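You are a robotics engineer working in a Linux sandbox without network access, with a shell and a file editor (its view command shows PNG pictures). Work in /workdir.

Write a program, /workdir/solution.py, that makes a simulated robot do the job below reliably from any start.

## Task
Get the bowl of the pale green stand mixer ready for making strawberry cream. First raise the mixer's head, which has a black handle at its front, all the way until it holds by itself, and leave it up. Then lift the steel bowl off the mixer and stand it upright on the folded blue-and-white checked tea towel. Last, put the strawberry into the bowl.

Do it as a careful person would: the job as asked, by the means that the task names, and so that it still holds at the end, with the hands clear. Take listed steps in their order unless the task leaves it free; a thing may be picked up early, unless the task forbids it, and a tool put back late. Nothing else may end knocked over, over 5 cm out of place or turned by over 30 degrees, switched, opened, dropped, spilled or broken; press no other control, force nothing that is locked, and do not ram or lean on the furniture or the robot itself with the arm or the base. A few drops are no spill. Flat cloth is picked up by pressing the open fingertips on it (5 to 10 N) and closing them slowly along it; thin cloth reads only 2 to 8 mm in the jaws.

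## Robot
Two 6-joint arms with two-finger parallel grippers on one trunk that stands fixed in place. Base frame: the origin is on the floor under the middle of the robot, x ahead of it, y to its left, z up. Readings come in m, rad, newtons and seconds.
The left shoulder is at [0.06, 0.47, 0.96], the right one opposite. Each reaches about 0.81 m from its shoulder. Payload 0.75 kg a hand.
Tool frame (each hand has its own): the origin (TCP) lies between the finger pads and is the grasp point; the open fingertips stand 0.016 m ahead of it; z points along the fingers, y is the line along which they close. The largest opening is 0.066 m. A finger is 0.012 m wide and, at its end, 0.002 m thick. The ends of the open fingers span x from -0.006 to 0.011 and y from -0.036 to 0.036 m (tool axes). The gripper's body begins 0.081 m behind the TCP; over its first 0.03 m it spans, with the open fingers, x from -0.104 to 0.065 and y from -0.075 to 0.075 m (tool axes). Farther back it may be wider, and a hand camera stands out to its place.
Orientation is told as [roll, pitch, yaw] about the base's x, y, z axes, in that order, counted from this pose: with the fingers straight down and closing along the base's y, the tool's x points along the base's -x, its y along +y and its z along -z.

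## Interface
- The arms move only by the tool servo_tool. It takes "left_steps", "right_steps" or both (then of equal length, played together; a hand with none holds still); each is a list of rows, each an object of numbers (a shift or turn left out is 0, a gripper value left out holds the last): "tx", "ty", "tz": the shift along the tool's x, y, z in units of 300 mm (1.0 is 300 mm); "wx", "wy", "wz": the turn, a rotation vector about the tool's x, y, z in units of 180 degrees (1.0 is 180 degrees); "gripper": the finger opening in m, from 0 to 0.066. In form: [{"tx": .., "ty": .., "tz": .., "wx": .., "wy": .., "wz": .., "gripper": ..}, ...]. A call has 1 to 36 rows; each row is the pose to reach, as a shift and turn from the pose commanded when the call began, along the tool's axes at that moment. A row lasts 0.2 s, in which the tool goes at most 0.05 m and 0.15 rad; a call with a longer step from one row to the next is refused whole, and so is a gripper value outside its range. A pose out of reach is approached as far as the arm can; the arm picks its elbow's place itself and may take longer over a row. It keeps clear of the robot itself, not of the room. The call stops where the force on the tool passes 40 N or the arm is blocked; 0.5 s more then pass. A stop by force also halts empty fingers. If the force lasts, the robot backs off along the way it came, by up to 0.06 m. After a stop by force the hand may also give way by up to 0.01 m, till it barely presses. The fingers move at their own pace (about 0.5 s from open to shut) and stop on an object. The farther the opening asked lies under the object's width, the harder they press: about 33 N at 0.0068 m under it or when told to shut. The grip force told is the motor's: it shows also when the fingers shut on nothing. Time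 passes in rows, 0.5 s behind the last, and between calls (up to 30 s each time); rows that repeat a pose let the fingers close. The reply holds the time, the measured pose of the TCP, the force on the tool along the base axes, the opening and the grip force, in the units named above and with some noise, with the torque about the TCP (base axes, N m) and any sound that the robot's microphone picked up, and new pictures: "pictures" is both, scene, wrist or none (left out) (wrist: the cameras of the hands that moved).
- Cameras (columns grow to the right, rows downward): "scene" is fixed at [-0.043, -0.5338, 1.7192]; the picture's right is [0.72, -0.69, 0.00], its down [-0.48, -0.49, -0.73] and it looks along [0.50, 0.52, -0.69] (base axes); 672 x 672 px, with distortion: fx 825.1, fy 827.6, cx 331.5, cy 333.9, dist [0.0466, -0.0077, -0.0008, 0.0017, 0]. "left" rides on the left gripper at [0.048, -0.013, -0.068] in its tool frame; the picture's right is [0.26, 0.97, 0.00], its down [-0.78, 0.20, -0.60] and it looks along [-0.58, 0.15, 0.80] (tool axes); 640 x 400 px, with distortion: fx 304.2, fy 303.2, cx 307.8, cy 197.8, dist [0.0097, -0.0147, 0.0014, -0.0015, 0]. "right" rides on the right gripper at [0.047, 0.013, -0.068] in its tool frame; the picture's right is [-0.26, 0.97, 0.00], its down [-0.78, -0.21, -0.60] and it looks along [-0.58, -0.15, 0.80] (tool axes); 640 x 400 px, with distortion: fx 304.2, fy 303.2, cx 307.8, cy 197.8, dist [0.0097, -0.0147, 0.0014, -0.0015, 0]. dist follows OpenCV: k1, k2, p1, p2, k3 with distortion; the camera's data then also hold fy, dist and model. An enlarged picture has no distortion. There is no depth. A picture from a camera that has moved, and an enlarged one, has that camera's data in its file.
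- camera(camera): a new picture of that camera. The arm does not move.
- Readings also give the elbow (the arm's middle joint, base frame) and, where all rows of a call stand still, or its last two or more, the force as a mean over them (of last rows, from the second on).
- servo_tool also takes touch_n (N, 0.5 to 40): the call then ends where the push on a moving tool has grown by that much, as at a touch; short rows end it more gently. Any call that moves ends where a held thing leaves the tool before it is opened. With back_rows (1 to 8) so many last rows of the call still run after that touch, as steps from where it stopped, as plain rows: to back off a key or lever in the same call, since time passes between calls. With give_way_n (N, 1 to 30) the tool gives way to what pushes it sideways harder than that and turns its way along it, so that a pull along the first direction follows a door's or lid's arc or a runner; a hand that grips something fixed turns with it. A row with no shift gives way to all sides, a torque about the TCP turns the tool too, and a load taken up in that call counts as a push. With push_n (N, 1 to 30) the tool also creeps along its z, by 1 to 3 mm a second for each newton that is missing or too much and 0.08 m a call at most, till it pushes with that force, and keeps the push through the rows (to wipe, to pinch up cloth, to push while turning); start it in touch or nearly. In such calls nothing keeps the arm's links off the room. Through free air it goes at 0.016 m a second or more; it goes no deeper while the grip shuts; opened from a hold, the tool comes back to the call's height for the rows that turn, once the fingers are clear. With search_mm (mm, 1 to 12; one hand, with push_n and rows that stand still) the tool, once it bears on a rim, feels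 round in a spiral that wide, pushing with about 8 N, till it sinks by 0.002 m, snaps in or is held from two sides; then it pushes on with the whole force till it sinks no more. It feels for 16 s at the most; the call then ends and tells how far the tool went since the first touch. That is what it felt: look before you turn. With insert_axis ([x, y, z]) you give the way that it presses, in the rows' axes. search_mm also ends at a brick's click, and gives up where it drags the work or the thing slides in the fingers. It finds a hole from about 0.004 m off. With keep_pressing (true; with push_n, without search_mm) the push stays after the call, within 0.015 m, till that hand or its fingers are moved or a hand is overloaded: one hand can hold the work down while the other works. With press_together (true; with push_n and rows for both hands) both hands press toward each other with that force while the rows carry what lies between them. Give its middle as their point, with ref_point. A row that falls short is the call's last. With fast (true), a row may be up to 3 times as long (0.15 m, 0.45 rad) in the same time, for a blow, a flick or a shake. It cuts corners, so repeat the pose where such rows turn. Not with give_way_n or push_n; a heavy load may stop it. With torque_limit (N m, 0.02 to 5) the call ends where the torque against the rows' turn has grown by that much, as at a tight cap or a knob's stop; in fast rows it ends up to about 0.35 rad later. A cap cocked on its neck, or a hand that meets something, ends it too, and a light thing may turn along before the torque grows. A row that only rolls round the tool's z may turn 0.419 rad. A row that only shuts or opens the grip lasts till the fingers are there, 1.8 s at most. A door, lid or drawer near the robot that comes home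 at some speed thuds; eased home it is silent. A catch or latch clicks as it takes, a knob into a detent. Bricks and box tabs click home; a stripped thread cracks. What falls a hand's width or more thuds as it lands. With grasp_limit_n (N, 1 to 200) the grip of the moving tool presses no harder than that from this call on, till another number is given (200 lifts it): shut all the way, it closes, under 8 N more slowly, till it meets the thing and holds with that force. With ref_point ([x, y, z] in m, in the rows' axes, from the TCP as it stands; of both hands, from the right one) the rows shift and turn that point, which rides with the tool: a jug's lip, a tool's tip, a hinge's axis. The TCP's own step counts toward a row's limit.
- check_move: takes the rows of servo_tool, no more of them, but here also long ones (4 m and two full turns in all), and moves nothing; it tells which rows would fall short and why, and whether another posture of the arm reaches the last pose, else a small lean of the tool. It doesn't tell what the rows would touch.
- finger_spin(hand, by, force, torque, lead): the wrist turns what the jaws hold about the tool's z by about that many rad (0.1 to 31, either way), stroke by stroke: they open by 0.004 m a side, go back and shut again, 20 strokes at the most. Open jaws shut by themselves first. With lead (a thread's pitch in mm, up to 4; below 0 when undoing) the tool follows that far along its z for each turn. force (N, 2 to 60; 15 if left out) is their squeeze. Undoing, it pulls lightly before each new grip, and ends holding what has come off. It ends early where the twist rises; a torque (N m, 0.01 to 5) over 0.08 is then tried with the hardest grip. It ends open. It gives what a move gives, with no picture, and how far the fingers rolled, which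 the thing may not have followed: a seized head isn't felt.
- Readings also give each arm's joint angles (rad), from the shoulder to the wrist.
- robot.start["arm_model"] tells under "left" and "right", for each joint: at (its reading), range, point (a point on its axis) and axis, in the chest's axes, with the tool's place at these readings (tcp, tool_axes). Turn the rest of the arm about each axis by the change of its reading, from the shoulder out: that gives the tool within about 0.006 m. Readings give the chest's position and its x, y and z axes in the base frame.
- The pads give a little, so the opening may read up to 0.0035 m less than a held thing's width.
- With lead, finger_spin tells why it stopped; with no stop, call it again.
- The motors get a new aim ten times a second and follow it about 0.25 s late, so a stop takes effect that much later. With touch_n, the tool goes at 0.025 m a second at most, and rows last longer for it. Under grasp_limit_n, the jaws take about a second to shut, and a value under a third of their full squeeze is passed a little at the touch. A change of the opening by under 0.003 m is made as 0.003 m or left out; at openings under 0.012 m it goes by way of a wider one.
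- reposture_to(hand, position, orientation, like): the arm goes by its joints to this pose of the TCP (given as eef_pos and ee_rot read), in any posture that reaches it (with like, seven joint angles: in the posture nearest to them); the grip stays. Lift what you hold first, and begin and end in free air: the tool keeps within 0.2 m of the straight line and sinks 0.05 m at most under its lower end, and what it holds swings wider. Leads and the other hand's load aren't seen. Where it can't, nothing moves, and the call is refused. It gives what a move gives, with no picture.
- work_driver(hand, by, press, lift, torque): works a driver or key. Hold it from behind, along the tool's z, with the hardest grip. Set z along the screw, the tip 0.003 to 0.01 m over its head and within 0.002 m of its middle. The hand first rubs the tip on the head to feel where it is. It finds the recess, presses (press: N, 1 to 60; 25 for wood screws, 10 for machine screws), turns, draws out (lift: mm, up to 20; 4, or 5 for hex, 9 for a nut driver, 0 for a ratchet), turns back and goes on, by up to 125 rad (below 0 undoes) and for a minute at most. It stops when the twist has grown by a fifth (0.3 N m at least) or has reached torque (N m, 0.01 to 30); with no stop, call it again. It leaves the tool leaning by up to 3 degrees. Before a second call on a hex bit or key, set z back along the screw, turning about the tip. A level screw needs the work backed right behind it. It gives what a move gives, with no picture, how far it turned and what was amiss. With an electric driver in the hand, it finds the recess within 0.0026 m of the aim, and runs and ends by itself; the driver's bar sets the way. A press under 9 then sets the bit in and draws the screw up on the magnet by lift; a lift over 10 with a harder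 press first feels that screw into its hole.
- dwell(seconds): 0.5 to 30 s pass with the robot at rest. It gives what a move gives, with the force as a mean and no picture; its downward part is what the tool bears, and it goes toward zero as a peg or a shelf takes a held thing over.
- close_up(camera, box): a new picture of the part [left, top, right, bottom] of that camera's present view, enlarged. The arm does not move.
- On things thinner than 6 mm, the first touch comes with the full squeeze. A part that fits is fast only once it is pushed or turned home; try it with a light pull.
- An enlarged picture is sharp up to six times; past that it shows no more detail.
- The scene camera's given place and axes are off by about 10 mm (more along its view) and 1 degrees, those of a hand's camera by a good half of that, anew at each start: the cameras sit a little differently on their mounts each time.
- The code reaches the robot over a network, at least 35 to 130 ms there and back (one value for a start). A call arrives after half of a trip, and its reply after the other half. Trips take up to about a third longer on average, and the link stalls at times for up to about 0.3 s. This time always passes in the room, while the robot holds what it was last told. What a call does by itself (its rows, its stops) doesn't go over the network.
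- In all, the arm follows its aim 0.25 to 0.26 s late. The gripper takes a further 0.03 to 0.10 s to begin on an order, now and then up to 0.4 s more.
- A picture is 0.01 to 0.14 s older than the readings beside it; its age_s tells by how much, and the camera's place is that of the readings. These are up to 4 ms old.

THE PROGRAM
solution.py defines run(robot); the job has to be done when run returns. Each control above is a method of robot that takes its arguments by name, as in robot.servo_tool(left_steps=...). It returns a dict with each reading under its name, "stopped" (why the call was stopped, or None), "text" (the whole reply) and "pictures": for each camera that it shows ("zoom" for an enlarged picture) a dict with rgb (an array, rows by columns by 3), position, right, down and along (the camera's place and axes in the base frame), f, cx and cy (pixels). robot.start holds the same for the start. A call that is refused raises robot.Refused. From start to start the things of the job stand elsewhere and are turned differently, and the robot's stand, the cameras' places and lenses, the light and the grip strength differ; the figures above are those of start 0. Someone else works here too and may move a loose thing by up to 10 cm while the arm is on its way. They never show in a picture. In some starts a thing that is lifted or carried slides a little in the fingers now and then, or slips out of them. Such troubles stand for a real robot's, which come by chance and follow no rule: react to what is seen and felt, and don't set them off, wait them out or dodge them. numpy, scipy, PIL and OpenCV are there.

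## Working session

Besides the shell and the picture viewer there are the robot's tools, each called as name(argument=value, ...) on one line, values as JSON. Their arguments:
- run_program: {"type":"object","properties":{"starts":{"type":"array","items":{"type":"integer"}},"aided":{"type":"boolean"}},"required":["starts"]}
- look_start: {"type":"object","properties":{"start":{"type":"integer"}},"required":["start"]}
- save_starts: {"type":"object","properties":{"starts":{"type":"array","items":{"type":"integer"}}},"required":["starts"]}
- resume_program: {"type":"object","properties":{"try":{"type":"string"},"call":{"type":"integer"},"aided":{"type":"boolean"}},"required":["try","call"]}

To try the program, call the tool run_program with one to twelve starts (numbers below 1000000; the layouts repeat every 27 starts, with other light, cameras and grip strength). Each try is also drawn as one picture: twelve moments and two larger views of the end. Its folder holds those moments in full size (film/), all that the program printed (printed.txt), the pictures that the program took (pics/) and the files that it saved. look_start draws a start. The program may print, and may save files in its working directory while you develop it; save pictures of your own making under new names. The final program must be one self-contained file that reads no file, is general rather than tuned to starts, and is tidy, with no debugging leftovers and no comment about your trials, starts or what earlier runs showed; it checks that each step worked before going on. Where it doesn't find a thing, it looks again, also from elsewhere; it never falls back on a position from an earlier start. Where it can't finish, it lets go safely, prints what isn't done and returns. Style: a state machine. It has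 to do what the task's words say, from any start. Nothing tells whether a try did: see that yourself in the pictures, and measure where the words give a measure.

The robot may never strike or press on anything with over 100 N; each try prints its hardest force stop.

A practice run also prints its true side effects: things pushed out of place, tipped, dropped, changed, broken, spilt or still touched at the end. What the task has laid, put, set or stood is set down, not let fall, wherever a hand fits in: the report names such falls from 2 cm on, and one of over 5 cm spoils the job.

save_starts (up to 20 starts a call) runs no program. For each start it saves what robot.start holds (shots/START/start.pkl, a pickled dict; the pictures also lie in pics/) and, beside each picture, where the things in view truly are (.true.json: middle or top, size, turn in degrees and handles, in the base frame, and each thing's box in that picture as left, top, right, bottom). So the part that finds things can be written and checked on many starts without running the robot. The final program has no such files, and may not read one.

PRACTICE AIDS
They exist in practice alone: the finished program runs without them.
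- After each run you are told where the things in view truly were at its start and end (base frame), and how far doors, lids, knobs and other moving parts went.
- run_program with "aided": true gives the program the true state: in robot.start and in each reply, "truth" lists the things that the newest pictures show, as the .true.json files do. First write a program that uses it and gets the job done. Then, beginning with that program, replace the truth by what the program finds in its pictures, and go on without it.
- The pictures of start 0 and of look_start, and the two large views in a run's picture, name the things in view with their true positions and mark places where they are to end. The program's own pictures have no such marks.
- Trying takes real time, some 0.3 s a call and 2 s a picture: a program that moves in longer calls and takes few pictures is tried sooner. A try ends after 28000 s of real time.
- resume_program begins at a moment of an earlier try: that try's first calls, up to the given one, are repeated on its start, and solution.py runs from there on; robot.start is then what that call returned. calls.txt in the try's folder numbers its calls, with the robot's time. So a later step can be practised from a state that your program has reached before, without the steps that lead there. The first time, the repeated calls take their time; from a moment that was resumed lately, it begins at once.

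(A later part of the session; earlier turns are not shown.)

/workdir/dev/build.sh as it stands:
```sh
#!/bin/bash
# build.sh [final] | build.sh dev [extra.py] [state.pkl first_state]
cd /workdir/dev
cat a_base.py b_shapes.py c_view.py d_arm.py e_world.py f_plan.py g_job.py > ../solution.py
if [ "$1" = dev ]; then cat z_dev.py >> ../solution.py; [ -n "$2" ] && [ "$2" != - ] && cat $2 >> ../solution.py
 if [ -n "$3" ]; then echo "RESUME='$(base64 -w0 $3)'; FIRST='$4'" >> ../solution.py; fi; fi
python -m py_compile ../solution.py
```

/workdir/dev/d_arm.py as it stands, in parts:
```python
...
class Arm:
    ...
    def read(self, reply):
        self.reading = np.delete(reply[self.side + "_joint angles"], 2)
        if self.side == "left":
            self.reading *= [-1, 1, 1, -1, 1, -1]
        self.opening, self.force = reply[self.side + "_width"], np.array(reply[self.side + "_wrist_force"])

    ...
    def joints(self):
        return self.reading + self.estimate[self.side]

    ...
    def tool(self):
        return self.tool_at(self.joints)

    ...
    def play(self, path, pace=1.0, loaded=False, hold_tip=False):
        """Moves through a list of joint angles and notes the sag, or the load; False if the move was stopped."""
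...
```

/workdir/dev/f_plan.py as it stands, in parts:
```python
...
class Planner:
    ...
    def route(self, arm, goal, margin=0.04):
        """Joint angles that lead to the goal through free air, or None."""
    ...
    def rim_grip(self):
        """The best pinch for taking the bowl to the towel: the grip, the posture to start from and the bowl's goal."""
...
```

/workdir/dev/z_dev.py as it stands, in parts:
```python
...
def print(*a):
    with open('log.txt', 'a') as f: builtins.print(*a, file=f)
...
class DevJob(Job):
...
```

View /tmp/a.png

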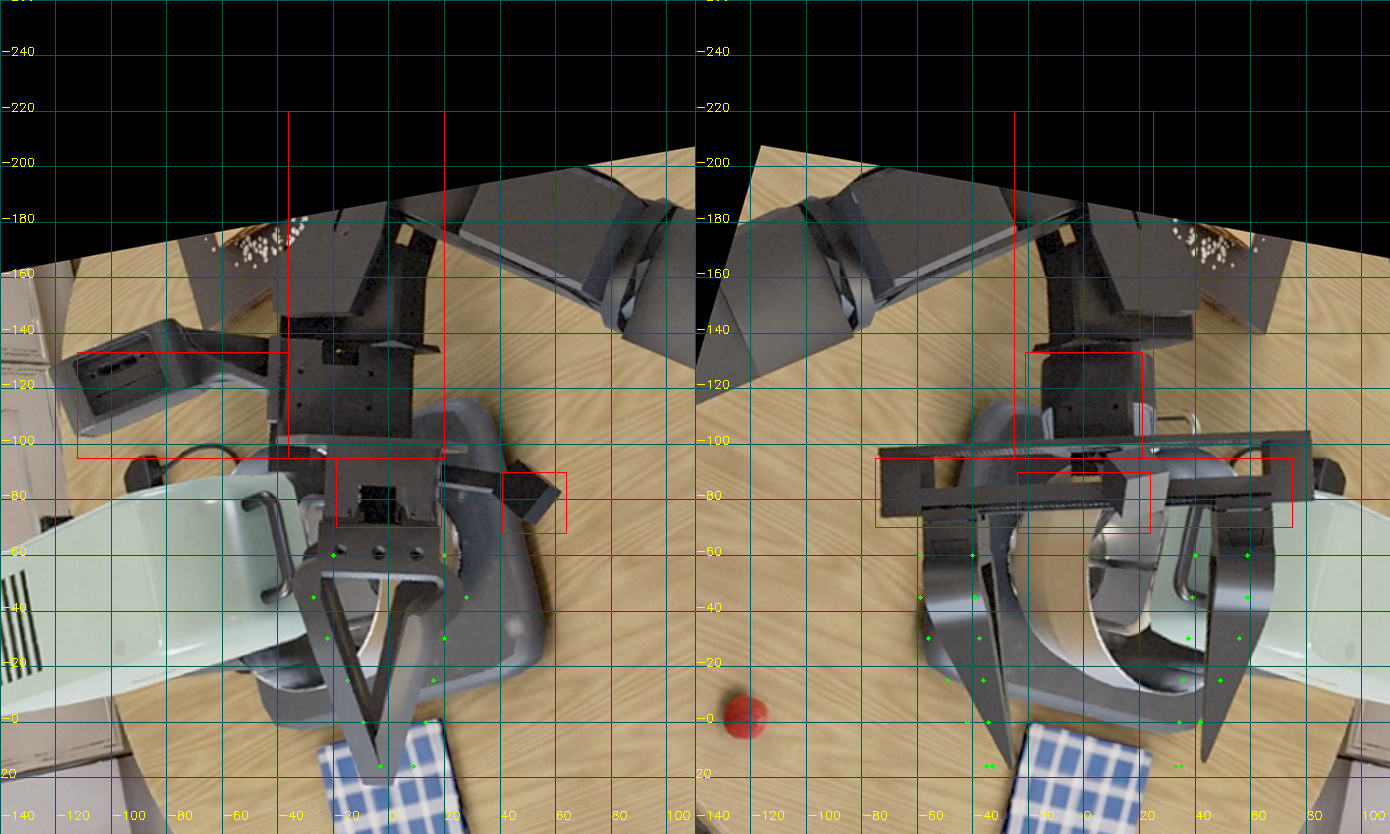

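```bash
cd /workdir/dev && cat > x8.py <<'E'
def probe(self):
    grip, start, self.goal = self.planner.rim_grip(); arm = grip.arm
    way = self.planner.route(arm, start); print(arm.joints.round(2), [w.round(2) for w in way])
    arm.play(way); print([l for l in self.robot.last['text'].split('\n') if 'reach' in l or 'command' in l or 'row' in l], self.robot.last['stopped'])
    r = self.robot.servo_tool(right_steps=[{}]*3); arm.read(r); print(arm.reading.round(3), (arm.tool[:3, 3]*1e3).round())
DevJob.probe = probe
E
./build.sh dev x8.py ../runs/027_start3/state_040_grasp_bowl.pkl probe
```

```text
(no output)
```

resume_program(try="027_start3", call=40, aided=true)

```text
start 3: the program ran to its end; ended at 70 s after 2 calls; force stops 1, the hardest at 40 N; side effects: none; picture: runs/029_start3/film.png
truly, at the start (base frame, m): stand mixer head middle [0.637, -0.056, 1.036], turned to -0.0 degrees (shut 0.0, open 50.0); mixer bowl middle [0.593, -0.126, 0.866], turned -45.0 degrees; folded tea towel middle [0.509, 0.127, 0.758], turned -45.0 degrees; hulled strawberry middle [0.39, -0.134, 0.768], turned 94.0 degrees
truly, at the end (base frame, m): stand mixer head middle [0.695, 0.003, 1.111], turned to 48.7 degrees (shut 0.0, open 50.0); mixer bowl middle [0.593, -0.126, 0.866], turned -45.0 degrees; folded tea towel middle [0.509, 0.127, 0.758], turned -45.0 degrees; hulled strawberry middle [0.39, -0.134, 0.768], turned 94.0 degrees; stand mixer beater middle [0.576, -0.117, 1.07], turned to 0.0 degrees (shut 0.0, open 180.0); stand mixer middle [0.629, -0.064, 0.862], turned -45.0 degrees; stand mixer speed dial middle [0.783, -0.013, 1.057], turned to 0.0 degrees (shut 0.0, open 120.0); dining table middle [0.706, -0.143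, 0.375], turned -42.0 degrees
truly, parts that move: stand mixer head turns from 0 (shut) to 50 (open) degrees: -0 at the start, -0 to 50 on the way, 48.7 at the end; stand mixer beater turns from 0 (shut) to 180 (open) degrees: 0 at the start, 0 to 0 on the way, 0 at the end; stand mixer speed dial turns from 0 (shut) to 120 (open) degrees: 0 at the start, 0 to 0 on the way, 0 at the end
```

```bash
cd /workdir; cut -c1-900 runs/029*/log.txt
```

```text
== probe call 40 cpu 0 head 48.7 bowl [ 205    0 -116] tilt 0 yaw 0 foot 0.79 towel [  86 -220 -224] strawberry [ 354 -120 -214]
* rim_grip right 15 -50 1 0 [  89 -219  -66] 30
[ 0.62  0.18  1.64 -0.   -0.63 -1.5 ] [array([ 0.82,  0.05,  1.57, -0.09, -0.17, -1.49]), array([ 0.97,  0.35,  1.57, -0.96,  1.15, -1.29])]
   #41 t=69 r rows=20 F=[-3.9, -7.2, 0.7] w=0.0655 g=0.0 p [328 -52  12] q [ 0.97  0.35  1.58 -0.95  1.16 -1.3 ]
[] None
[ 0.937  0.356  1.559 -0.888  1.19  -1.29 ] [329. -52.  11.]
```

```bash
cd /workdir/dev; ls -la; wc -l *.py; cat build.sh; cat a_base.py b_shapes.py
```

```text
total 316
drwxr-xr-x 2 agent agent  4096 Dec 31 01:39 .
drwxr-xr-x 8 agent agent  4096 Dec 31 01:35 ..
-rw-r--r-- 1 agent agent  4549 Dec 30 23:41 a_base.py
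-rw-r--r-- 1 agent agent   486 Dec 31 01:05 an10.py
-rw-r--r-- 1 agent agent  1003 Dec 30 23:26 an5.py
-rw-r--r-- 1 agent agent   935 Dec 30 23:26 an5b.py
-rw-r--r-- 1 agent agent  1791 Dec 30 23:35 an8.py
-rw-r--r-- 1 agent agent  1094 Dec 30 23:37 an9.py
-rw-r--r-- 1 agent agent  3390 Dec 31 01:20 b_shapes.py
-rwxr-xr-x 1 agent agent   431 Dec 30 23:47 build.sh
-rw-r--r-- 1 agent agent 10863 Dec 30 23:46 c_view.py
-rw-r--r-- 1 agent agent  1004 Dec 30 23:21 col.py
-rw-r--r-- 1 agent agent 11574 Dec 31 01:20 d_arm.py
-rw-r--r-- 1 agent agent  1350 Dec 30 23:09 e1.py
-rw-r--r-- 1 agent agent  1346 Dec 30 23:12 e2.py
-rw-r--r-- 1 agent agent  1029 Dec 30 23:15 e3.py
-rw-r--r-- 1 agent agent  1414 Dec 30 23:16 e4.py
-rw-r--r-- 1 agent agent  1420 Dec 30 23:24 e5.py
-rw-r--r-- 1 agent agent 12943 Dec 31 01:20 e_world.py
-rw-r--r-- 1 agent agent 19578 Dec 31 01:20 f_plan.py
-rw-r--r-- 1 agent agent  9194 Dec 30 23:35 fit2.pkl
-rw-r--r-- 1 agent agent  7447 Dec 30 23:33 fit2.py
-rw-r--r-- 1 agent agent  2854 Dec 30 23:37 fit3.py
-rw-r--r-- 1 agent agent  3490 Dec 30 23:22 fit_head.py
-rw-r--r-- 1 agent agent 22092 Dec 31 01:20 g_job.py
-rw-r--r-- 1 agent agent  1969 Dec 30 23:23 geo.py
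-rw-r--r-- 1 agent agent  1016 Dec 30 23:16 grid.py
-rw-r--r-- 1 agent agent  2710 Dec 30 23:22 head0.pkl
-rw-r--r-- 1 agent agent  4623 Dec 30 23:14 kin.py
-rwxr-xr-x 1 agent agent    55 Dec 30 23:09 mk.sh
-rw-r--r-- 1 agent agent  2150 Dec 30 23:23 ov.py
-rw-r--r-- 1 agent agent   736 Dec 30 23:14 p1.py
-rw-r--r-- 1 agent agent   560 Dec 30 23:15 p2.py
-rw-r--r-- 1 agent agent   975 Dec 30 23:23 p3.py
-rw-r--r-- 1 agent agent  1702 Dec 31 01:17 p4.py
-rw-r--r-- 1 agent agent  1179 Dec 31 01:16 p5.py
-rw-r--r-- 1 agent agent  1511 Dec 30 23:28 t1.py
-rw-r--r-- 1 agent agent   978 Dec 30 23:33 t2.py
-rw-r--r-- 1 agent agent   770 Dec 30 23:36 t3.py
-rw-r--r-- 1 agent agent  1369 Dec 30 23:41 t4.py
-rw-r--r-- 1 agent agent   745 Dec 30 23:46 t5.py
-rw-r--r-- 1 agent agent   473 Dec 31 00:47 t6.py
-rw-r--r-- 1 agent agent   819 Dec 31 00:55 t7.py
-rw-r--r-- 1 agent agent  1173 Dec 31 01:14 t8.py
-rw-r--r-- 1 agent agent  1210 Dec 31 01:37 t9.py
-rw-r--r-- 1 agent agent  2327 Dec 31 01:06 util.py
-rw-r--r-- 1 agent agent  2717 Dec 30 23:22 vis.py
-rw-r--r-- 1 agent agent    13 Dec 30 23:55 x0.py
-rw-r--r-- 1 agent agent   513 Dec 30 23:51 x1.py
-rw-r--r-- 1 agent agent  1582 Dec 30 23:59 x2.py
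-rw-r--r-- 1 agent agent   582 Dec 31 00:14 x3.py
-rw-r--r-- 1 agent agent  1293 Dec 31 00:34 x4.py
-rw-r--r-- 1 agent agent  1750 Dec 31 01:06 x5.py
-rw-r--r-- 1 agent agent  1167 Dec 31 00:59 x6.py
-rw-r--r-- 1 agent agent   957 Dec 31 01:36 x7.py
-rw-r--r-- 1 agent agent   477 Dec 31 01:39 x8.py
-rw-r--r-- 1 agent agent  7991 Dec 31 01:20 z_dev.py
   141 a_base.py
     6 an10.py
    16 an5.py
    18 an5b.py
    28 an8.py
    15 an9.py
    52 b_shapes.py
   204 c_view.py
    12 col.py
   252 d_arm.py
    23 e1.py
    24 e2.py
    19 e3.py
    26 e4.py
    22 e5.py
   267 e_world.py
   361 f_plan.py
    90 fit2.py
    39 fit3.py
    52 fit_head.py
   491 g_job.py
    22 geo.py
    14 grid.py
    82 kin.py
    22 ov.py
    15 p1.py
     9 p2.py
    17 p3.py
    17 p4.py
    14 p5.py
    19 t1.py
    10 t2.py
    10 t3.py
    14 t4.py
     6 t5.py
     7 t6.py
    12 t7.py
    15 t8.py
    14 t9.py
    30 util.py
    42 vis.py
     1 x0.py
    14 x1.py
    19 x2.py
    11 x3.py
    29 x4.py
    30 x5.py
    14 x6.py
    15 x7.py
     6 x8.py
   121 z_dev.py
  2809 total
#!/bin/bash
# build.sh [final] | build.sh dev [extra.py] [state.pkl first_state]
cd /workdir/dev
cat a_base.py b_shapes.py c_view.py d_arm.py e_world.py f_plan.py g_job.py > ../solution.py
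if [ "$1" = dev ]; then cat z_dev.py >> ../solution.py; [ -n "$2" ] && [ "$2" != - ] && cat $2 >> ../solution.py
 if [ -n "$3" ]; then echo "RESUME='$(base64 -w0 $3)'; FIRST='$4'" >> ../solution.py; fi; fi
python -m py_compile ../solution.py
import copy
import itertools

import cv2
import numpy as np
from scipy.spatial import ConvexHull
from scipy.spatial.transform import Rotation

# ---------------------------------------------------------------- geometry

UP = np.array([0.0, 0.0, 1.0])
FLAT = np.array([1.0, 1.0, 0.0])
DEG = np.pi / 180
norm, inv = np.linalg.norm, np.linalg.inv


def unit(v):
    return np.asarray(v, float) / norm(v)


def turn(vector):
    """Rotation matrix of a rotation vector."""
    return cv2.Rodrigues(np.asarray(vector, float))[0]


def turn_vector(matrix):
    return cv2.Rodrigues(np.ascontiguousarray(matrix))[0].ravel()


def about_y(a):
    return np.array([[np.cos(a), 0, np.sin(a)], [0, 1, 0], [-np.sin(a), 0, np.cos(a)]])


def about_z(a):
    return np.array([[np.cos(a), -np.sin(a), 0], [np.sin(a), np.cos(a), 0], [0, 0, 1]])


def heading(a):
    return np.array([np.cos(a), np.sin(a), 0.0])


def azimuth(v):
    return np.arctan2(v[1], v[0])


def tool_axes(pointing, closing):
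    """Tool orientation with the fingers along `pointing`, closing as near `closing` as possible."""
    z = unit(pointing)
    y = unit(closing - z * (z @ closing))
    return np.column_stack([np.cross(y, z), y, z])


def pose(position=(0, 0, 0), axes=np.eye(3)):
    matrix = np.eye(4)
    matrix[:3, :3], matrix[:3, 3] = axes, position
    return matrix


def placed(matrix, points):
    return np.asarray(points) @ matrix[:3, :3].T + matrix[:3, 3]


def shifted(matrix, shift):
    return pose(matrix[:3, 3] + shift, matrix[:3, :3])


def nudged(matrix, x):
    """A pose shifted by x[:3] and turned by x[3:] about its own origin."""
    return pose(matrix[:3, 3] + x[:3], turn(x[3:]) @ matrix[:3, :3])


def gap(a, b):
    """The nudge that takes pose a to pose b."""
    return np.r_[b[:3, 3] - a[:3, 3], turn_vector(b[:3, :3] @ a[:3, :3].T)]


def mirrored(points):
    return np.vstack([points, np.array(points) * [1, -1, 1]])


def ring(radius, z, count=32):
    return np.array([heading(a) * radius + UP * z for a in np.arange(count) * 2 * np.pi / count])


def lattice(xs, ys, zs, pitch):
    ticks = [np.linspace(a, b, int(np.ceil((b - a) / pitch)) + 1) for a, b in (xs, ys, zs)]
    return np.array(np.meshgrid(*ticks)).reshape(3, -1).T


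class Solid:
    """The convex hull of some points."""

    def __init__(self, points):
        self.points = np.asarray(points, float)
        self.hull = ConvexHull(self.points)
        self.planes = np.unique(self.hull.equations.round(6), axis=0)

    def distance(self, points):
        """A lower bound of each point's distance; negative inside."""
        return (points @ self.planes[:, :3].T + self.planes[:, 3]).max(-1)

    def hides(self, eye, points, margin=0.0):
        """Whether the solid, grown by margin, lies between the eye and each point."""
        start = self.planes[:, :3] @ eye + self.planes[:, 3] - margin
        slope = (points - eye) @ self.planes[:, :3].T
        t = -start / np.where(np.abs(slope) < 1e-9, 1e-9, slope)
        enter = np.where(slope < 0, t, 0).max(1)
        leave = np.where(slope >= 0, t, 1).min(1)
        return enter < leave

    def outline(self, eye, pitch):
        """Points of the silhouette, with its direction and the outward normal at each."""
        faces = self.hull.equations
        seen = faces[:, :3] @ eye + faces[:, 3] > 0
        rows = []
        for face, corner in zip(*np.nonzero(seen[:, None] & ~seen[self.hull.neighbors])):
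            a, b = self.points[np.delete(self.hull.simplices[face], corner)]
            outward = faces[face, :3] + faces[self.hull.neighbors[face, corner], :3]
            count = max(1, round(norm(b - a) / pitch))
            rows += [(a + (b - a) * (k + 0.5) / count, unit(b - a), outward) for k in range(count)]
        return np.array(rows).reshape(-1, 3, 3)


def tube_outline(path, radius, eye, pitch):
    """Like Solid.outline, for a round rod bent along a path."""
    rows = []
    for a, b in zip(path[:-1], path[1:]):
        count = max(1, round(norm(b - a) / pitch))
        for k in range(count):
            middle = a + (b - a) * (k + 0.5) / count
            across = unit(np.cross(b - a, middle - eye))
            rows += [(middle + s * radius * across, unit(b - a), s * across) for s in (1, -1)]
    return np.array(rows)


def circle_outline(middle, radius):
    """Like Solid.outline, for a circle round the z axis of a pose."""
    outward = ring(1.0, 0.0, 90) @ middle[:3, :3].T
    return np.stack([middle[:3, 3] + radius * outward, np.cross(middle[:3, 2], outward), outward], 1)


# ---------------------------------------------------------------- shapes (m)
# All work is laid out in the mixer's frame: origin on the head's hinge, x toward the handle, z up.

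HEAD = mirrored([
    (-0.0307, 0.046, 0.028), (-0.026, 0.0523, 0.029), (-0.0334, 0.0584, 0.1), (-0.0335, 0.042, 0.114),
    (0.001, 0.0544, -0.003), (0.005, 0.0622, 0.0006), (-0.005, 0.0625, 0.109), (-0.021, 0.0565, 0.1156),
    (0.225, 0.0543, 0.116), (0.219, 0.062, 0.111), (0.25, 0.0555, -0.0037), (0.251, 0.0639, 0.002),
    (0.2665, 0.059, 0.075), (0.269, 0.04, -0.0032), (0.2703, 0.0562, 0.0033), (0.2744, 0.0488, 0.0768)])
HANDLE = np.array([(x, y, 0.056) for x, y in (
    (0.277, -0.034), (0.293, -0.034), (0.299, -0.0315), (0.3015, -0.0255),
    (0.3015, 0.0255), (0.299, 0.0315), (0.293, 0.034), (0.277, 0.034))])
HANDLE_RADIUS = 0.005
HEAD_TRAVEL = 50 * DEG
BEATER = mirrored([(x, y, z) for x in (0.2, 0.21)
                   for y, z in ((0.026, -0.17), (0.055, -0.125), (0.06, -0.065), (0.01, -0.04))])
HUB = np.vstack([ring(0.048, z, 12) for z in (0, -0.024)]) + [0.205, 0, 0]
COLUMN = mirrored([(x, 0.055, z) for x in (-0.035, 0.08) for z in (-0.2, 0)])
FOOT = mirrored([(x, y - inset, z) for z, inset in ((-0.233, 0.006), (-0.215, 0), (-0.197, 0.011))
                 for x, y in ((-0.038 + inset, 0.095), (-0.008, 0.124), (0.282, 0.124), (0.312 - inset, 0.095))])
TABLE = -0.233
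USUAL_TABLE_HEIGHT = 0.75
ROUND_MIXER = np.array([(0.3, -0.22, TABLE), (0.45, 0, TABLE), (0.05, -0.25, TABLE), (0.25, 0.25, TABLE)])

# The bowl is placed by the middle of its rim; its wall is given as (radius, height).
SEAT = np.array([0.205, 0.0, -0.042])
BOWL_WALL = np.array([(0.1, 0), (0.0985, -0.045), (0.09, -0.085), (0.072, -0.117), (0.047, -0.14), (0, -0.14)])
BOWL = np.vstack([ring(r, z, 20) for r, z in BOWL_WALL[:-1]] + [ring(0.055, -0.15, 12)])
BOWL_HANDLE = np.array([(0, y, z) for y in (0.11, 0.125, 0.137) for z in (-0.015, -0.05, -0.085)])
BOWL_RADIUS, BOWL_HEIGHT, BOWL_DEPTH = 0.0985, 0.15, 0.14
TOWEL_SIDE, TOWEL_HEIGHT = 0.158, 0.017
TOWEL = lattice((-TOWEL_SIDE / 2, TOWEL_SIDE / 2), (-TOWEL_SIDE / 2, TOWEL_SIDE / 2), (0.005, 0.01), 1)
BERRY_RADIUS, BERRY_HEIGHT = 0.017, 0.036

# The hand in its tool frame: rail, both cameras and the wrist motor; then one shut finger, and its outline.
HAND_BOXES = (((-0.019, 0.019), (-0.075, 0.075), (-0.095, -0.07)), ((0.041, 0.064), (-0.024, 0.024), (-0.09, -0.068)),
              ((-0.112, -0.036), (-0.021, 0.021), (-0.133, -0.095)), ((-0.036, 0.02), (-0.025, 0.025), (-0.22, -0.095)))
HAND_BODY, FINE_HAND_BODY = (np.vstack([lattice(*box, pitch) for box in HAND_BOXES]) for pitch in (0.026, 0.013))
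FINGER = np.array([(x, y, z) for z, xs, ys in (
    (0.016, (-0.003, 0.009), (0, 0.002)), (0, (-0.009, 0.013), (0.0015, 0.009)),
    (-0.015, (-0.015, 0.016), (0.003, 0.016)), (-0.03, (-0.022, 0.02), (0.0045, 0.023)),
    (-0.045, (-0.027, 0.028), (0.006, 0.026)), (-0.06, (-0.02, 0.02), (0.007, 0.026))) for x in xs for y in ys])
FINGER_WEDGE = np.array([
    (-0.0013, 0, 0.016), (0.0084, 0, 0.016), (-0.003, 0.002, 0.016), (0.0084, 0.0016, 0.016),
    (-0.0279, 0.0069, -0.06), (0.025, 0.0302, -0.06), (-0.0142, 0.0369, -0.06), (0.0234, 0.0346, -0.06)])
OPEN = 0.066


def fingers(opening, shape=FINGER):
    """The two fingers' points, one row of them for each finger."""
    return mirrored(shape + [0, opening / 2, 0]).reshape(2, -1, 3)
```

```bash
cd /workdir/dev; cat c_view.py d_arm.py
```

```text
# ---------------------------------------------------------------- pictures


def camera_pose(picture):
    return pose(picture["position"], np.column_stack([picture[k] for k in ("right", "down", "along")]))


class View:
    """A picture seen from a camera pose, with the pixels marked that the robot's own parts hide."""

    def __init__(self, picture, camera, occluders=()):
        self.camera, self.eye = camera, camera[:3, 3]
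        self.focal = np.array([picture["f"], picture.get("fy", picture["f"])])
        self.centre = np.array([picture["cx"], picture["cy"]])
        self.distortion = np.array(picture.get("dist", np.zeros(5)), float)
        r, g, b = cv2.split(cv2.GaussianBlur(np.asarray(picture["rgb"], np.float32), (0, 0), 0.7))
        self.maps = {"green": 8 * (g - 0.77 * r - 0.23 * b) / (g + 25), "dark": -np.sqrt(g) / 4,
                     "blue": 1.5 * np.log((b + 20) / (r + 20)), "red": np.log((r + 15) / (np.maximum(g, b) + 15))}
        self.gradients = {}
        self.hidden = np.zeros(g.shape, np.uint8)
        for points in occluders:
            points = points[(points - self.eye) @ camera[:3, 2] > 0.004]
            if len(points) > 2:
                cv2.fillConvexPoly(self.hidden, cv2.convexHull(self.project(points).astype(np.int32)), 1)
        self.hidden = cv2.dilate(self.hidden, np.ones((9, 9)))

    def seen_from(self, camera):
        other = copy.copy(self)
        other.camera, other.eye = camera, camera[:3, 3]
        return other

    def moved(self, x, centre):
        """The same picture, its camera shifted by x[:3] and turned by x[3:] about a centre."""
        return self.seen_from(nudged(pose(centre), x) @ shifted(self.camera, -centre))

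    def project(self, points):
        local = (np.asarray(points) - self.eye) @ self.camera[:3, :3]
        x, y = np.moveaxis(local[..., :2] / np.maximum(local[..., 2:], 1e-3), -1, 0)
        k1, k2, p1, p2 = self.distortion[:4]
        r = x * x + y * y
        bent = np.stack([x * (k1 * r + k2 * r * r) + 2 * p1 * x * y + p2 * (r + 2 * x * x),
                         y * (k1 * r + k2 * r * r) + 2 * p2 * x * y + p1 * (r + 2 * y * y)], -1)
        return (np.stack([x, y], -1) + bent * (r < 2.5)[..., None]) * self.focal + self.centre

    def rays(self, pixels):
        matrix = np.array([[self.focal[0], 0, self.centre[0]], [0, self.focal[1], self.centre[1]], [0, 0, 1]])
        flat = cv2.undistortPoints(np.asarray(pixels, float).reshape(-1, 1, 2), matrix, self.distortion)
        rays = np.insert(flat.reshape(-1, 2), 2, 1.0, axis=1) @ self.camera[:3, :3].T
        return rays / norm(rays, axis=1, keepdims=True)

    def at_height(self, pixels, z):
        rays = self.rays(pixels)
        return self.eye + rays * ((z - self.eye[2]) / np.minimum(rays[:, 2], -1e-3))[:, None]

    def shows(self, points, border=0):
        """Whether each point falls inside the picture and beside the fingers, or within a border of it."""
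        u, v = self.project(points).T
        height, width = self.hidden.shape
        inside = (np.minimum(u, v) > 3 - border) & (u < width - 4 + border) & (v < height - 4 + border)
        hidden = self.hidden[np.clip(v, 0, height - 1).astype(int), np.clip(u, 0, width - 1).astype(int)]
        return inside & ((points - self.eye) @ self.camera[:3, 2] > 0.015) & ((hidden == 0) | (border > 0))

    def normals(self, rows):
        """An outline's outward normals in the picture."""
        pixels = self.project(rows[:, 0])
        along, outward = (self.project(rows[:, 0] + 1e-4 * rows[:, k]) - pixels for k in (1, 2))
        normals = along[:, ::-1] * [1, -1]
        return normals * (np.where((outward * normals).sum(1) < 0, -1, 1) / (norm(normals, axis=1) + 1e-12))[:, None]

    def gradient(self, name, blur):
        """A map's blurred gradient, scaled so that an edge gives its contrast. Hidden pixels are left out."""
        if (name, blur) not in self.gradients:
            seen = cv2.erode(1 - self.hidden, np.ones((3, 3))).astype(np.float32)
            self.gradients[name, blur] = [
                cv2.GaussianBlur(cv2.Sobel(self.maps[name], -1, dx, 1 - dx) * seen, (0, 0), blur) * blur * 0.31
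                for dx in (1, 0)]
        return self.gradients[name, blur]

    def edge_score(self, cue, pixels, normals, blur):
        """How well an outline lies on edges, for many placings of it (pixels: points, 2, placings).

        The cue names the map that is higher inside the outline; "any" takes a step in either direction.
        """
        u, v = pixels[:, 0].astype(np.float32), pixels[:, 1].astype(np.float32)

        def step(name):
            gx, gy = (cv2.remap(g, u, v, cv2.INTER_LINEAR) for g in self.gradient(name, blur))
            return -gx * normals[:, :1] - gy * normals[:, 1:]

        contrast = np.hypot(step("dark"), step("blue")) if cue == "any" else np.maximum(step(cue), 0)
        hidden = cv2.remap(self.hidden, u, v, cv2.INTER_NEAREST, borderValue=1)
        return np.where(hidden, 0.3, firmness(0.6 * contrast)).sum(0)

    def edge_contrast(self, cue, pixels, normals, reach):
        """Contrast of an edge on each normal, for offsets from -reach to reach in half pixels."""
        half = 3 if cue == "any" else 5
        offsets = np.arange(-2 * reach - half, 2 * reach + half + 1) / 2
        u, v = np.moveaxis(pixels[:, None] + normals[:, None] * offsets[:, None], -1, 0).astype(np.float32)
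        kernel = np.r_[1:half + 1, 0, -half:0][None] / (half * (half + 1) / 2)

        def step(name):
            line = cv2.remap(self.maps[name], u, v, cv2.INTER_LINEAR, borderMode=cv2.BORDER_REPLICATE)
            return cv2.filter2D(line, -1, kernel)[:, half:-half]

        contrast = 2 * np.hypot(step("dark"), step("blue")) if cue == "any" else np.maximum(step(cue), 0)
        return contrast * (cv2.remap(self.hidden, u, v, cv2.INTER_NEAREST, borderValue=1)[:, half:-half] == 0)


def firmness(contrast):
    """How surely a step of that contrast is an edge, from 0 to 1."""
    return contrast * contrast / (contrast * contrast + 0.09)


class Fit:
    """Moves a view's camera so that known outlines fall on the picture's edges.

    outlines(view) gives {name: (cue, rows of point, direction, outward)}. The camera may move by
    spread @ z, z being about unit size, with turns taken about centre. Afterwards x is that move, view the
    moved view and found[name] the number of outline points that lie on an edge, out of tried[name].
    """

    def __init__(self, view, outlines, spread, centre):
        self.start, self.outlines, self.spread, self.centre = view, outlines, spread, centre
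        self.z = np.zeros(spread.shape[1])
        self.knowledge = np.zeros((len(self.z), len(self.z)))
        self.found, self.tried = {}, {}
        chance = np.random.default_rng(0)
        reach = 130
        while reach > 9:
            reach = 0.4 * self.search(reach, chance)
        for reach in (6, 4, 3, 3):
            self.refine(reach)
        self.x = spread @ self.z
        self.view = view.moved(self.x, centre)

    def linearise(self, border):
        """For each outline: its name, cue, pixels, their outward normals and how z shifts them."""
        view = self.start.moved(self.spread @ self.z, self.centre)
        others = [self.start.moved(self.spread @ (self.z + d), self.centre) for d in np.eye(len(self.z)) * 1e-3]
        parts = []
        for name, (cue, rows) in self.outlines(view).items():
            self.found[name] = self.tried[name] = 0
            rows = rows[view.shows(rows[:, 0], border)]
            if len(rows):
                points = rows[:, 0]
                pixels = view.project(points)
                shifts = np.stack([(v.project(points) - pixels) * 1e3 for v in others], -1)
                parts.append((name, cue, pixels, view.normals(rows), shifts))
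        return parts

    def search(self, reach, chance):
        """Coarse step: samples camera moves and narrows in on those that put most outline on edges."""
        parts = self.linearise(int(reach / 2))
        if not parts:
            return 0
        shifts = np.vstack([part[4] for part in parts])
        moment = np.einsum("nak,nal->kl", shifts, shifts) / len(shifts)
        reach = min(reach, 3 * np.sqrt(np.linalg.eigvalsh(moment)[-1]))
        blur = max(1.5, reach / 10)
        mean = np.zeros(len(self.z))
        cover = inv(0.5 * np.eye(len(mean)) + moment / (0.6 * reach) ** 2)
        for count in (2500, 800, 500, 500):
            steps = np.vstack([mean, chance.multivariate_normal(mean, cover, count)])
            score = sum(self.start.edge_score(cue, pixels[..., None] + shift @ steps.T, normals, blur)
                        for _, cue, pixels, normals, shift in parts)
            best = steps[np.argsort(0.004 * ((steps + self.z) ** 2).sum(1) - score / len(shifts))[:20]]
            mean, cover = best[0], np.atleast_2d(np.cov(best.T)) + 0.05 * cover
        self.z = self.z + mean
        return reach

    def refine(self, reach):
        """Fine step: robust least squares on the nearest edges."""
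        parts = self.linearise(0)
        if not parts:
            return
        names = np.concatenate([[part[0]] * len(part[2]) for part in parts])
        contrast = np.vstack([self.start.edge_contrast(cue, pixels, normals, reach)
                              for _, cue, pixels, normals, _ in parts])
        slope = np.vstack([np.einsum("na,nak->nk", normals, shifts) for *_, normals, shifts in parts])
        offsets = np.arange(-2 * reach, 2 * reach + 1) / 2
        peak = contrast.max(1)
        near = np.abs(offsets - offsets[(contrast * (1 - 0.04 * np.abs(offsets))).argmax(1)][:, None]) <= 2
        weight = near * np.maximum(contrast - 0.6 * peak[:, None], 0) + 1e-9
        miss, sure = weight @ offsets / weight.sum(1), firmness(peak)
        step = np.zeros(len(self.z))
        for _ in range(4):
            trust = 0.06 * sure * (sure > 0.3) / (1 + ((miss - slope @ step) / (reach / 3)) ** 2)
            self.knowledge = slope.T @ (slope * trust[:, None])
            step = np.linalg.solve(self.knowledge + np.eye(len(step)), slope.T @ (trust * miss) - self.z)
        self.z = self.z + step
        on_edge = (sure > 0.4) & (np.abs(miss - slope @ step) < 1.8)
        for name in self.found:
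            self.found[name], self.tried[name] = int(on_edge[names == name].sum()), int((names == name).sum())

    def carry(self, thing):
        """Where a thing is if it has moved, and not the camera."""
        return self.start.camera @ inv(self.view.camera) @ thing

    def holds(self, name, least, share=0.5):
        """Whether enough of an outline, or with None of all of them, lies on edges."""
        names = [n for n in self.found if name in (n, None)]
        return sum(self.found[n] for n in names) >= max(least, share * sum(self.tried[n] for n in names))


# ---------------------------------------------------------------- the arms

UPPER_ARM, FOREARM, HAND_LENGTH, ELBOW_OFFSET = 0.3059, 0.3, 0.2, 0.196
JOINT_LOW = np.array([-2.93, -1.7, 0.4, -2.93, -1.72, -2.93])
JOINT_HIGH = np.array([2.93, 1.12, 2.98, 2.93, 2.08, 2.93])
STRAIGHT_ELBOW, STRAIGHT_ELBOW_LADEN = 1.1, 1.55
SOFTNESS = np.array([1, 1, 1, 2, 2, 2])
LINK_RADIUS = 0.035


class Trouble(Exception):
    """A step did not work out."""


class Slip(Trouble):
    """A held thing has left the fingers."""


def linkage(q):
    """Elbow, wrist and tool pose for six joint angles, counted from the shoulder."""
    swivel = about_z(q[0])
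    forearm = swivel @ about_y(q[1] + q[2])
    elbow = swivel @ about_y(q[1] + ELBOW_OFFSET)[:, 2] * UPPER_ARM
    wrist = elbow + forearm[:, 2] * FOREARM
    axes = forearm @ about_z(q[3]) @ about_y(q[4]) @ about_z(q[5])
    return elbow, wrist, pose(wrist + axes[:, 2] * HAND_LENGTH, axes)


def postures(tool):
    """The joint angles that put the tool at a pose counted from the shoulder."""
    wrist = tool[:3, 3] - tool[:3, 2] * HAND_LENGTH
    cosine = (wrist @ wrist - UPPER_ARM ** 2 - FOREARM ** 2) / (2 * UPPER_ARM * FOREARM)
    if abs(cosine) > 1:
        return []
    bend = np.arccos(cosine)
    lean = np.arctan2(norm(wrist[:2]), wrist[2]) - np.arctan2(FOREARM * np.sin(bend), UPPER_ARM + FOREARM * cosine)
    m = (about_z(azimuth(wrist)) @ about_y(lean + bend)).T @ tool[:3, :3]
    options = [np.array([azimuth(wrist), lean - ELBOW_OFFSET, bend + ELBOW_OFFSET, azimuth(s * m[:, 2]),
                         s * np.arccos(np.clip(m[2, 2], -1, 1)), np.arctan2(s * m[2, 1], -s * m[2, 0])])
               for s in (1, -1)]
    return [q for q in options if (q > JOINT_LOW).all() and (q < JOINT_HIGH).all()]


def nearest_posture(tool, q):
    return min(postures(tool), key=lambda option: np.abs(option - q).sum(), default=None)


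def droop(q):
    """How far each motor's aim lies from its joint when the empty arm rests."""
    return np.array([0, 0.0126 - 0.07 * norm(linkage(q)[1][:2]), 0.003, 0, -0.006, 0])


def in_strokes(path, straight, hold_tip):
    """A path in which a nearly straight arm turns shoulder and elbow only both up or both down.

    Turning against each other, their friction would read as a collision. The wrist keeps the hand's
    orientation through the strokes, or with hold_tip its place.
    """
    def bent_to(q, pair):
        wrist, tool = linkage(np.r_[q[0], pair, q[3:]])[1], linkage(q)[2]
        axes = tool[:3, :3]
        if hold_tip:
            axes = turn(np.cross(axes[:, 2], unit(tool[:3, 3] - wrist))) @ axes
        posture = nearest_posture(pose(wrist + axes[:, 2] * HAND_LENGTH, axes), q)
        return posture if posture is not None and np.abs(posture - q).max() < 0.3 else np.r_[q[0], pair, q[3:]]

    fine = [q for a, b in zip(path, path[1:]) for q in np.linspace(a, b, int(np.abs(b - a).max() / 0.015) + 2)[1:]]
    result, last = [path[0]], path[0]
    for k, q in enumerate(fine, 1):
        if q[2] > straight:
            result.append(q)
        elif k == len(fine) or (np.abs(q - last) > [0.06, 0.03, 0.05, 0.15, 0.15, 0.15]).any():
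            pair = result[-1][1:3]
            rising, sinking = (q[1:3] - pair).min() < -0.007, (q[1:3] - pair).max() > 0.007
            if rising:
                pair = np.minimum(q[1:3], pair - 0.005)
                result.append(bent_to((last + q) / 2 if sinking else q, pair))
            if sinking or not rising:
                result.append(bent_to(q, np.maximum(q[1:3], pair + 0.005) if sinking else pair))
        else:
            continue
        last = q
    return result


class Arm:
    """One arm. Joint angles are the true ones and poses lie in the mixer's frame, as far as both are known."""

    def __init__(self, robot, side, estimate):
        self.robot, self.side, self.estimate = robot, side, estimate
        self.shoulder = np.add(robot.start["chest position"], robot.start["arm_model"][side]["point"][1])
        self.read(robot.start)
        self.rest = self.reading.copy()
        self.mount = inv(pose(self.shoulder) @ linkage(self.reading)[2]) @ camera_pose(robot.start["pictures"][side])
        self.calibrated = self.oriented = False
        self.aim = self.reading + droop(self.reading)
        self.sag, self.load = np.zeros(6), np.zeros(6)
        self.straight, self.least_opening = STRAIGHT_ELBOW, 0.0

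    def read(self, reply):
        self.reading = np.delete(reply[self.side + "_joint angles"], 2)
        if self.side == "left":
            self.reading *= [-1, 1, 1, -1, 1, -1]
        self.opening, self.force = reply[self.side + "_width"], np.array(reply[self.side + "_wrist_force"])

    @property
    def joints(self):
        return self.reading + self.estimate[self.side]

    @property
    def root(self):
        return self.estimate.base @ pose(self.shoulder)

    @property
    def tool(self):
        return self.tool_at(self.joints)

    def tool_at(self, q):
        return self.root @ linkage(q)[2]

    def parts(self, q):
        """The tool pose and the centre line of the links."""
        elbow, wrist, tool = linkage(q)
        line = np.vstack([np.linspace(0.5 * elbow, elbow, 4), np.linspace(elbow, wrist, 8)[1:]])
        return self.root @ tool, placed(self.root, line)

    def silhouettes(self):
        """Point sets whose hulls cover the arm."""
        tool, line = self.parts(self.joints)
        box = lattice(*[(-LINK_RADIUS, LINK_RADIUS)] * 3, 1)
        return [np.vstack([line[a] + box, line[b] + box]) for a, b in ((0, 3), (3, -1))] + [
            placed(tool, HAND_BODY), placed(tool, fingers(self.opening).reshape(-1, 3))]

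    def postures(self, tool):
        return postures(inv(self.root) @ tool)

    def trace(self, tools, q):
        """Joint angles for a run of nearby poses, going on from q; None if the arm cannot follow them."""
        path = []
        for tool in tools:
            nearest = nearest_posture(inv(self.root) @ tool, q)
            if nearest is None or np.abs(nearest - q).max() > 0.9:
                return None
            path.append(nearest)
            q = nearest
        return path

    def command(self, rows, **options):
        try:
            reply = self.robot.servo_tool(**{self.side + "_steps": rows}, **options)
        except self.robot.Refused as refusal:
            raise Trouble(f"the {self.side} arm refused a move: {refusal}")
        self.read(reply)
        if reply["stopped"]:
            self.aim = self.reading.copy()
        if self.opening < self.least_opening:
            self.least_opening = 0.0
            raise Slip(f"the {self.side} hand lost its hold")
        return reply

    def resting_aim(self, q):
        return q + droop(q) + self.sag + self.load

    def dead_band(self, q):
        """How much more or less a motor has to be asked for before its joint slides."""
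        shoulder = 0.004 + 0.034 * norm(linkage(q)[1][:2]) + 0.2 * min(abs(self.load[1]), 0.04)
        return np.array([0.003, shoulder, 0.008, 0.003, 0.005, 0.003])

    def aims_for(self, path):
        """Motor aims for a path of readings, each joint led through its dead band, and each joint's last way."""
        turning_point, band = self.reading, self.dead_band(self.reading)
        slack = np.clip(self.aim - self.resting_aim(self.reading), -band, band)
        way, aims = np.zeros(6), [self.aim]
        for last, goal in zip(path, path[1:]):
            for q in np.linspace(last, goal, int(np.abs(goal - last).max() / 0.02) + 2)[1:]:
                moving = (np.abs(q - turning_point) > 0.0025) | ((q - turning_point) * way > 0)
                way = np.where(moving, np.sign(q - turning_point), way)
                turning_point = np.where(moving, q, turning_point)
                if q[2] < self.straight and moving[1] != moving[2]:
                    way[1:3] = way[1] if moving[1] else way[2]
                aim = self.resting_aim(q) + np.where(way == 0, slack, self.dead_band(q) * way)
                aims += list(np.linspace(aims[-1], aim, 5)[1:])
        return aims, way

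    def follow(self, aims, pace):
        """Plays motor aims as rows of servo_tool; False if the move was stopped."""
        tools = [linkage(aim)[2] for aim in aims]
        steps = [np.r_[norm(gap(a, b).reshape(2, 3), axis=1) / [0.036, 0.11], np.abs(q - p) / 0.14].max()
                 for a, b, p, q in zip(tools, tools[1:], aims, aims[1:])]
        paces = [min(pace, 0.4) if aim[2] < self.straight else pace for aim in aims[1:]]
        length = np.cumsum(np.r_[0, np.divide(steps, paces)])
        marks = np.searchsorted(length, np.linspace(0, length[-1], int(length[-1]) + 2)[1:])
        origin = tools[0]
        for first in range(0, len(marks), 36):
            part = marks[first:first + 36]
            rows = [gap(pose(), inv(origin) @ tools[mark]) / np.repeat([0.3, np.pi], 3) for mark in part]
            self.aim, origin = aims[part[-1]], tools[part[-1]]
            if self.command([dict(zip(("tx", "ty", "tz", "wx", "wy", "wz"), row.tolist())) for row in rows])["stopped"]:
                return False
        return True

    def play(self, path, pace=1.0, loaded=False, hold_tip=False):
        """Moves through a list of joint angles and notes the sag, or the load; False if the move was stopped."""
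        readings = [self.reading] + [q - self.estimate[self.side] for q in path]
        aims, way = self.aims_for(in_strokes(readings, self.straight, hold_tip))
        if not self.follow(aims, pace):
            return False
        lead, band = self.aim - self.resting_aim(self.reading), self.dead_band(self.reading)
        if np.abs(lead).max() > 0.15:
            other = nearest_posture(linkage(self.aim)[2], self.reading)
            self.aim = self.aim if other is None else other
            return True
        surplus = lead - np.where(way == 0, np.clip(lead, -band, band), band * way)
        if loaded:
            self.load = self.load + surplus
        else:
            self.sag = self.sag + surplus
        return True

    def rates(self, direction, point=(0, 0, 0)):
        """How fast each joint carries a point of the hand in a direction."""
        return np.array([(placed(self.tool_at(self.joints + d), point) - placed(self.tool, point)) @ direction
                         for d in np.eye(6) * 1e-4]) * 1e4

    def direct_load(self, direction, most):
        """Turns the lead that bears a load into one that presses in that direction only, and no longer than most."""
        rates = self.rates(direction)
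        length = min(rates @ self.load, most - rates @ (self.sag + droop(self.reading)))
        self.load = SOFTNESS * rates * length / (rates @ (SOFTNESS * rates))

    @property
    def stretching_force(self):
        """The part of the force reading that points away from the shoulder."""
        return self.force @ unit(linkage(self.reading)[1])

    def unload(self):
        """Stops bearing on what the hand holds."""
        self.load = np.zeros(6)
        self.follow(list(np.linspace(self.aim, self.resting_aim(self.reading), 12)), 0.4)

    def open(self, opening=OPEN):
        self.least_opening = 0.0
        self.command([{"gripper": opening}] * 3)

    def grasp(self, least, most, force=200):
        """Shuts the fingers; True if they stop between these openings. From then on a slip is noticed."""
        self.command([{"gripper": 0.0}] * (3 if force > 10 else 9), grasp_limit_n=force)
        held = least < self.opening < most
        self.least_opening = least * held
        return held
```

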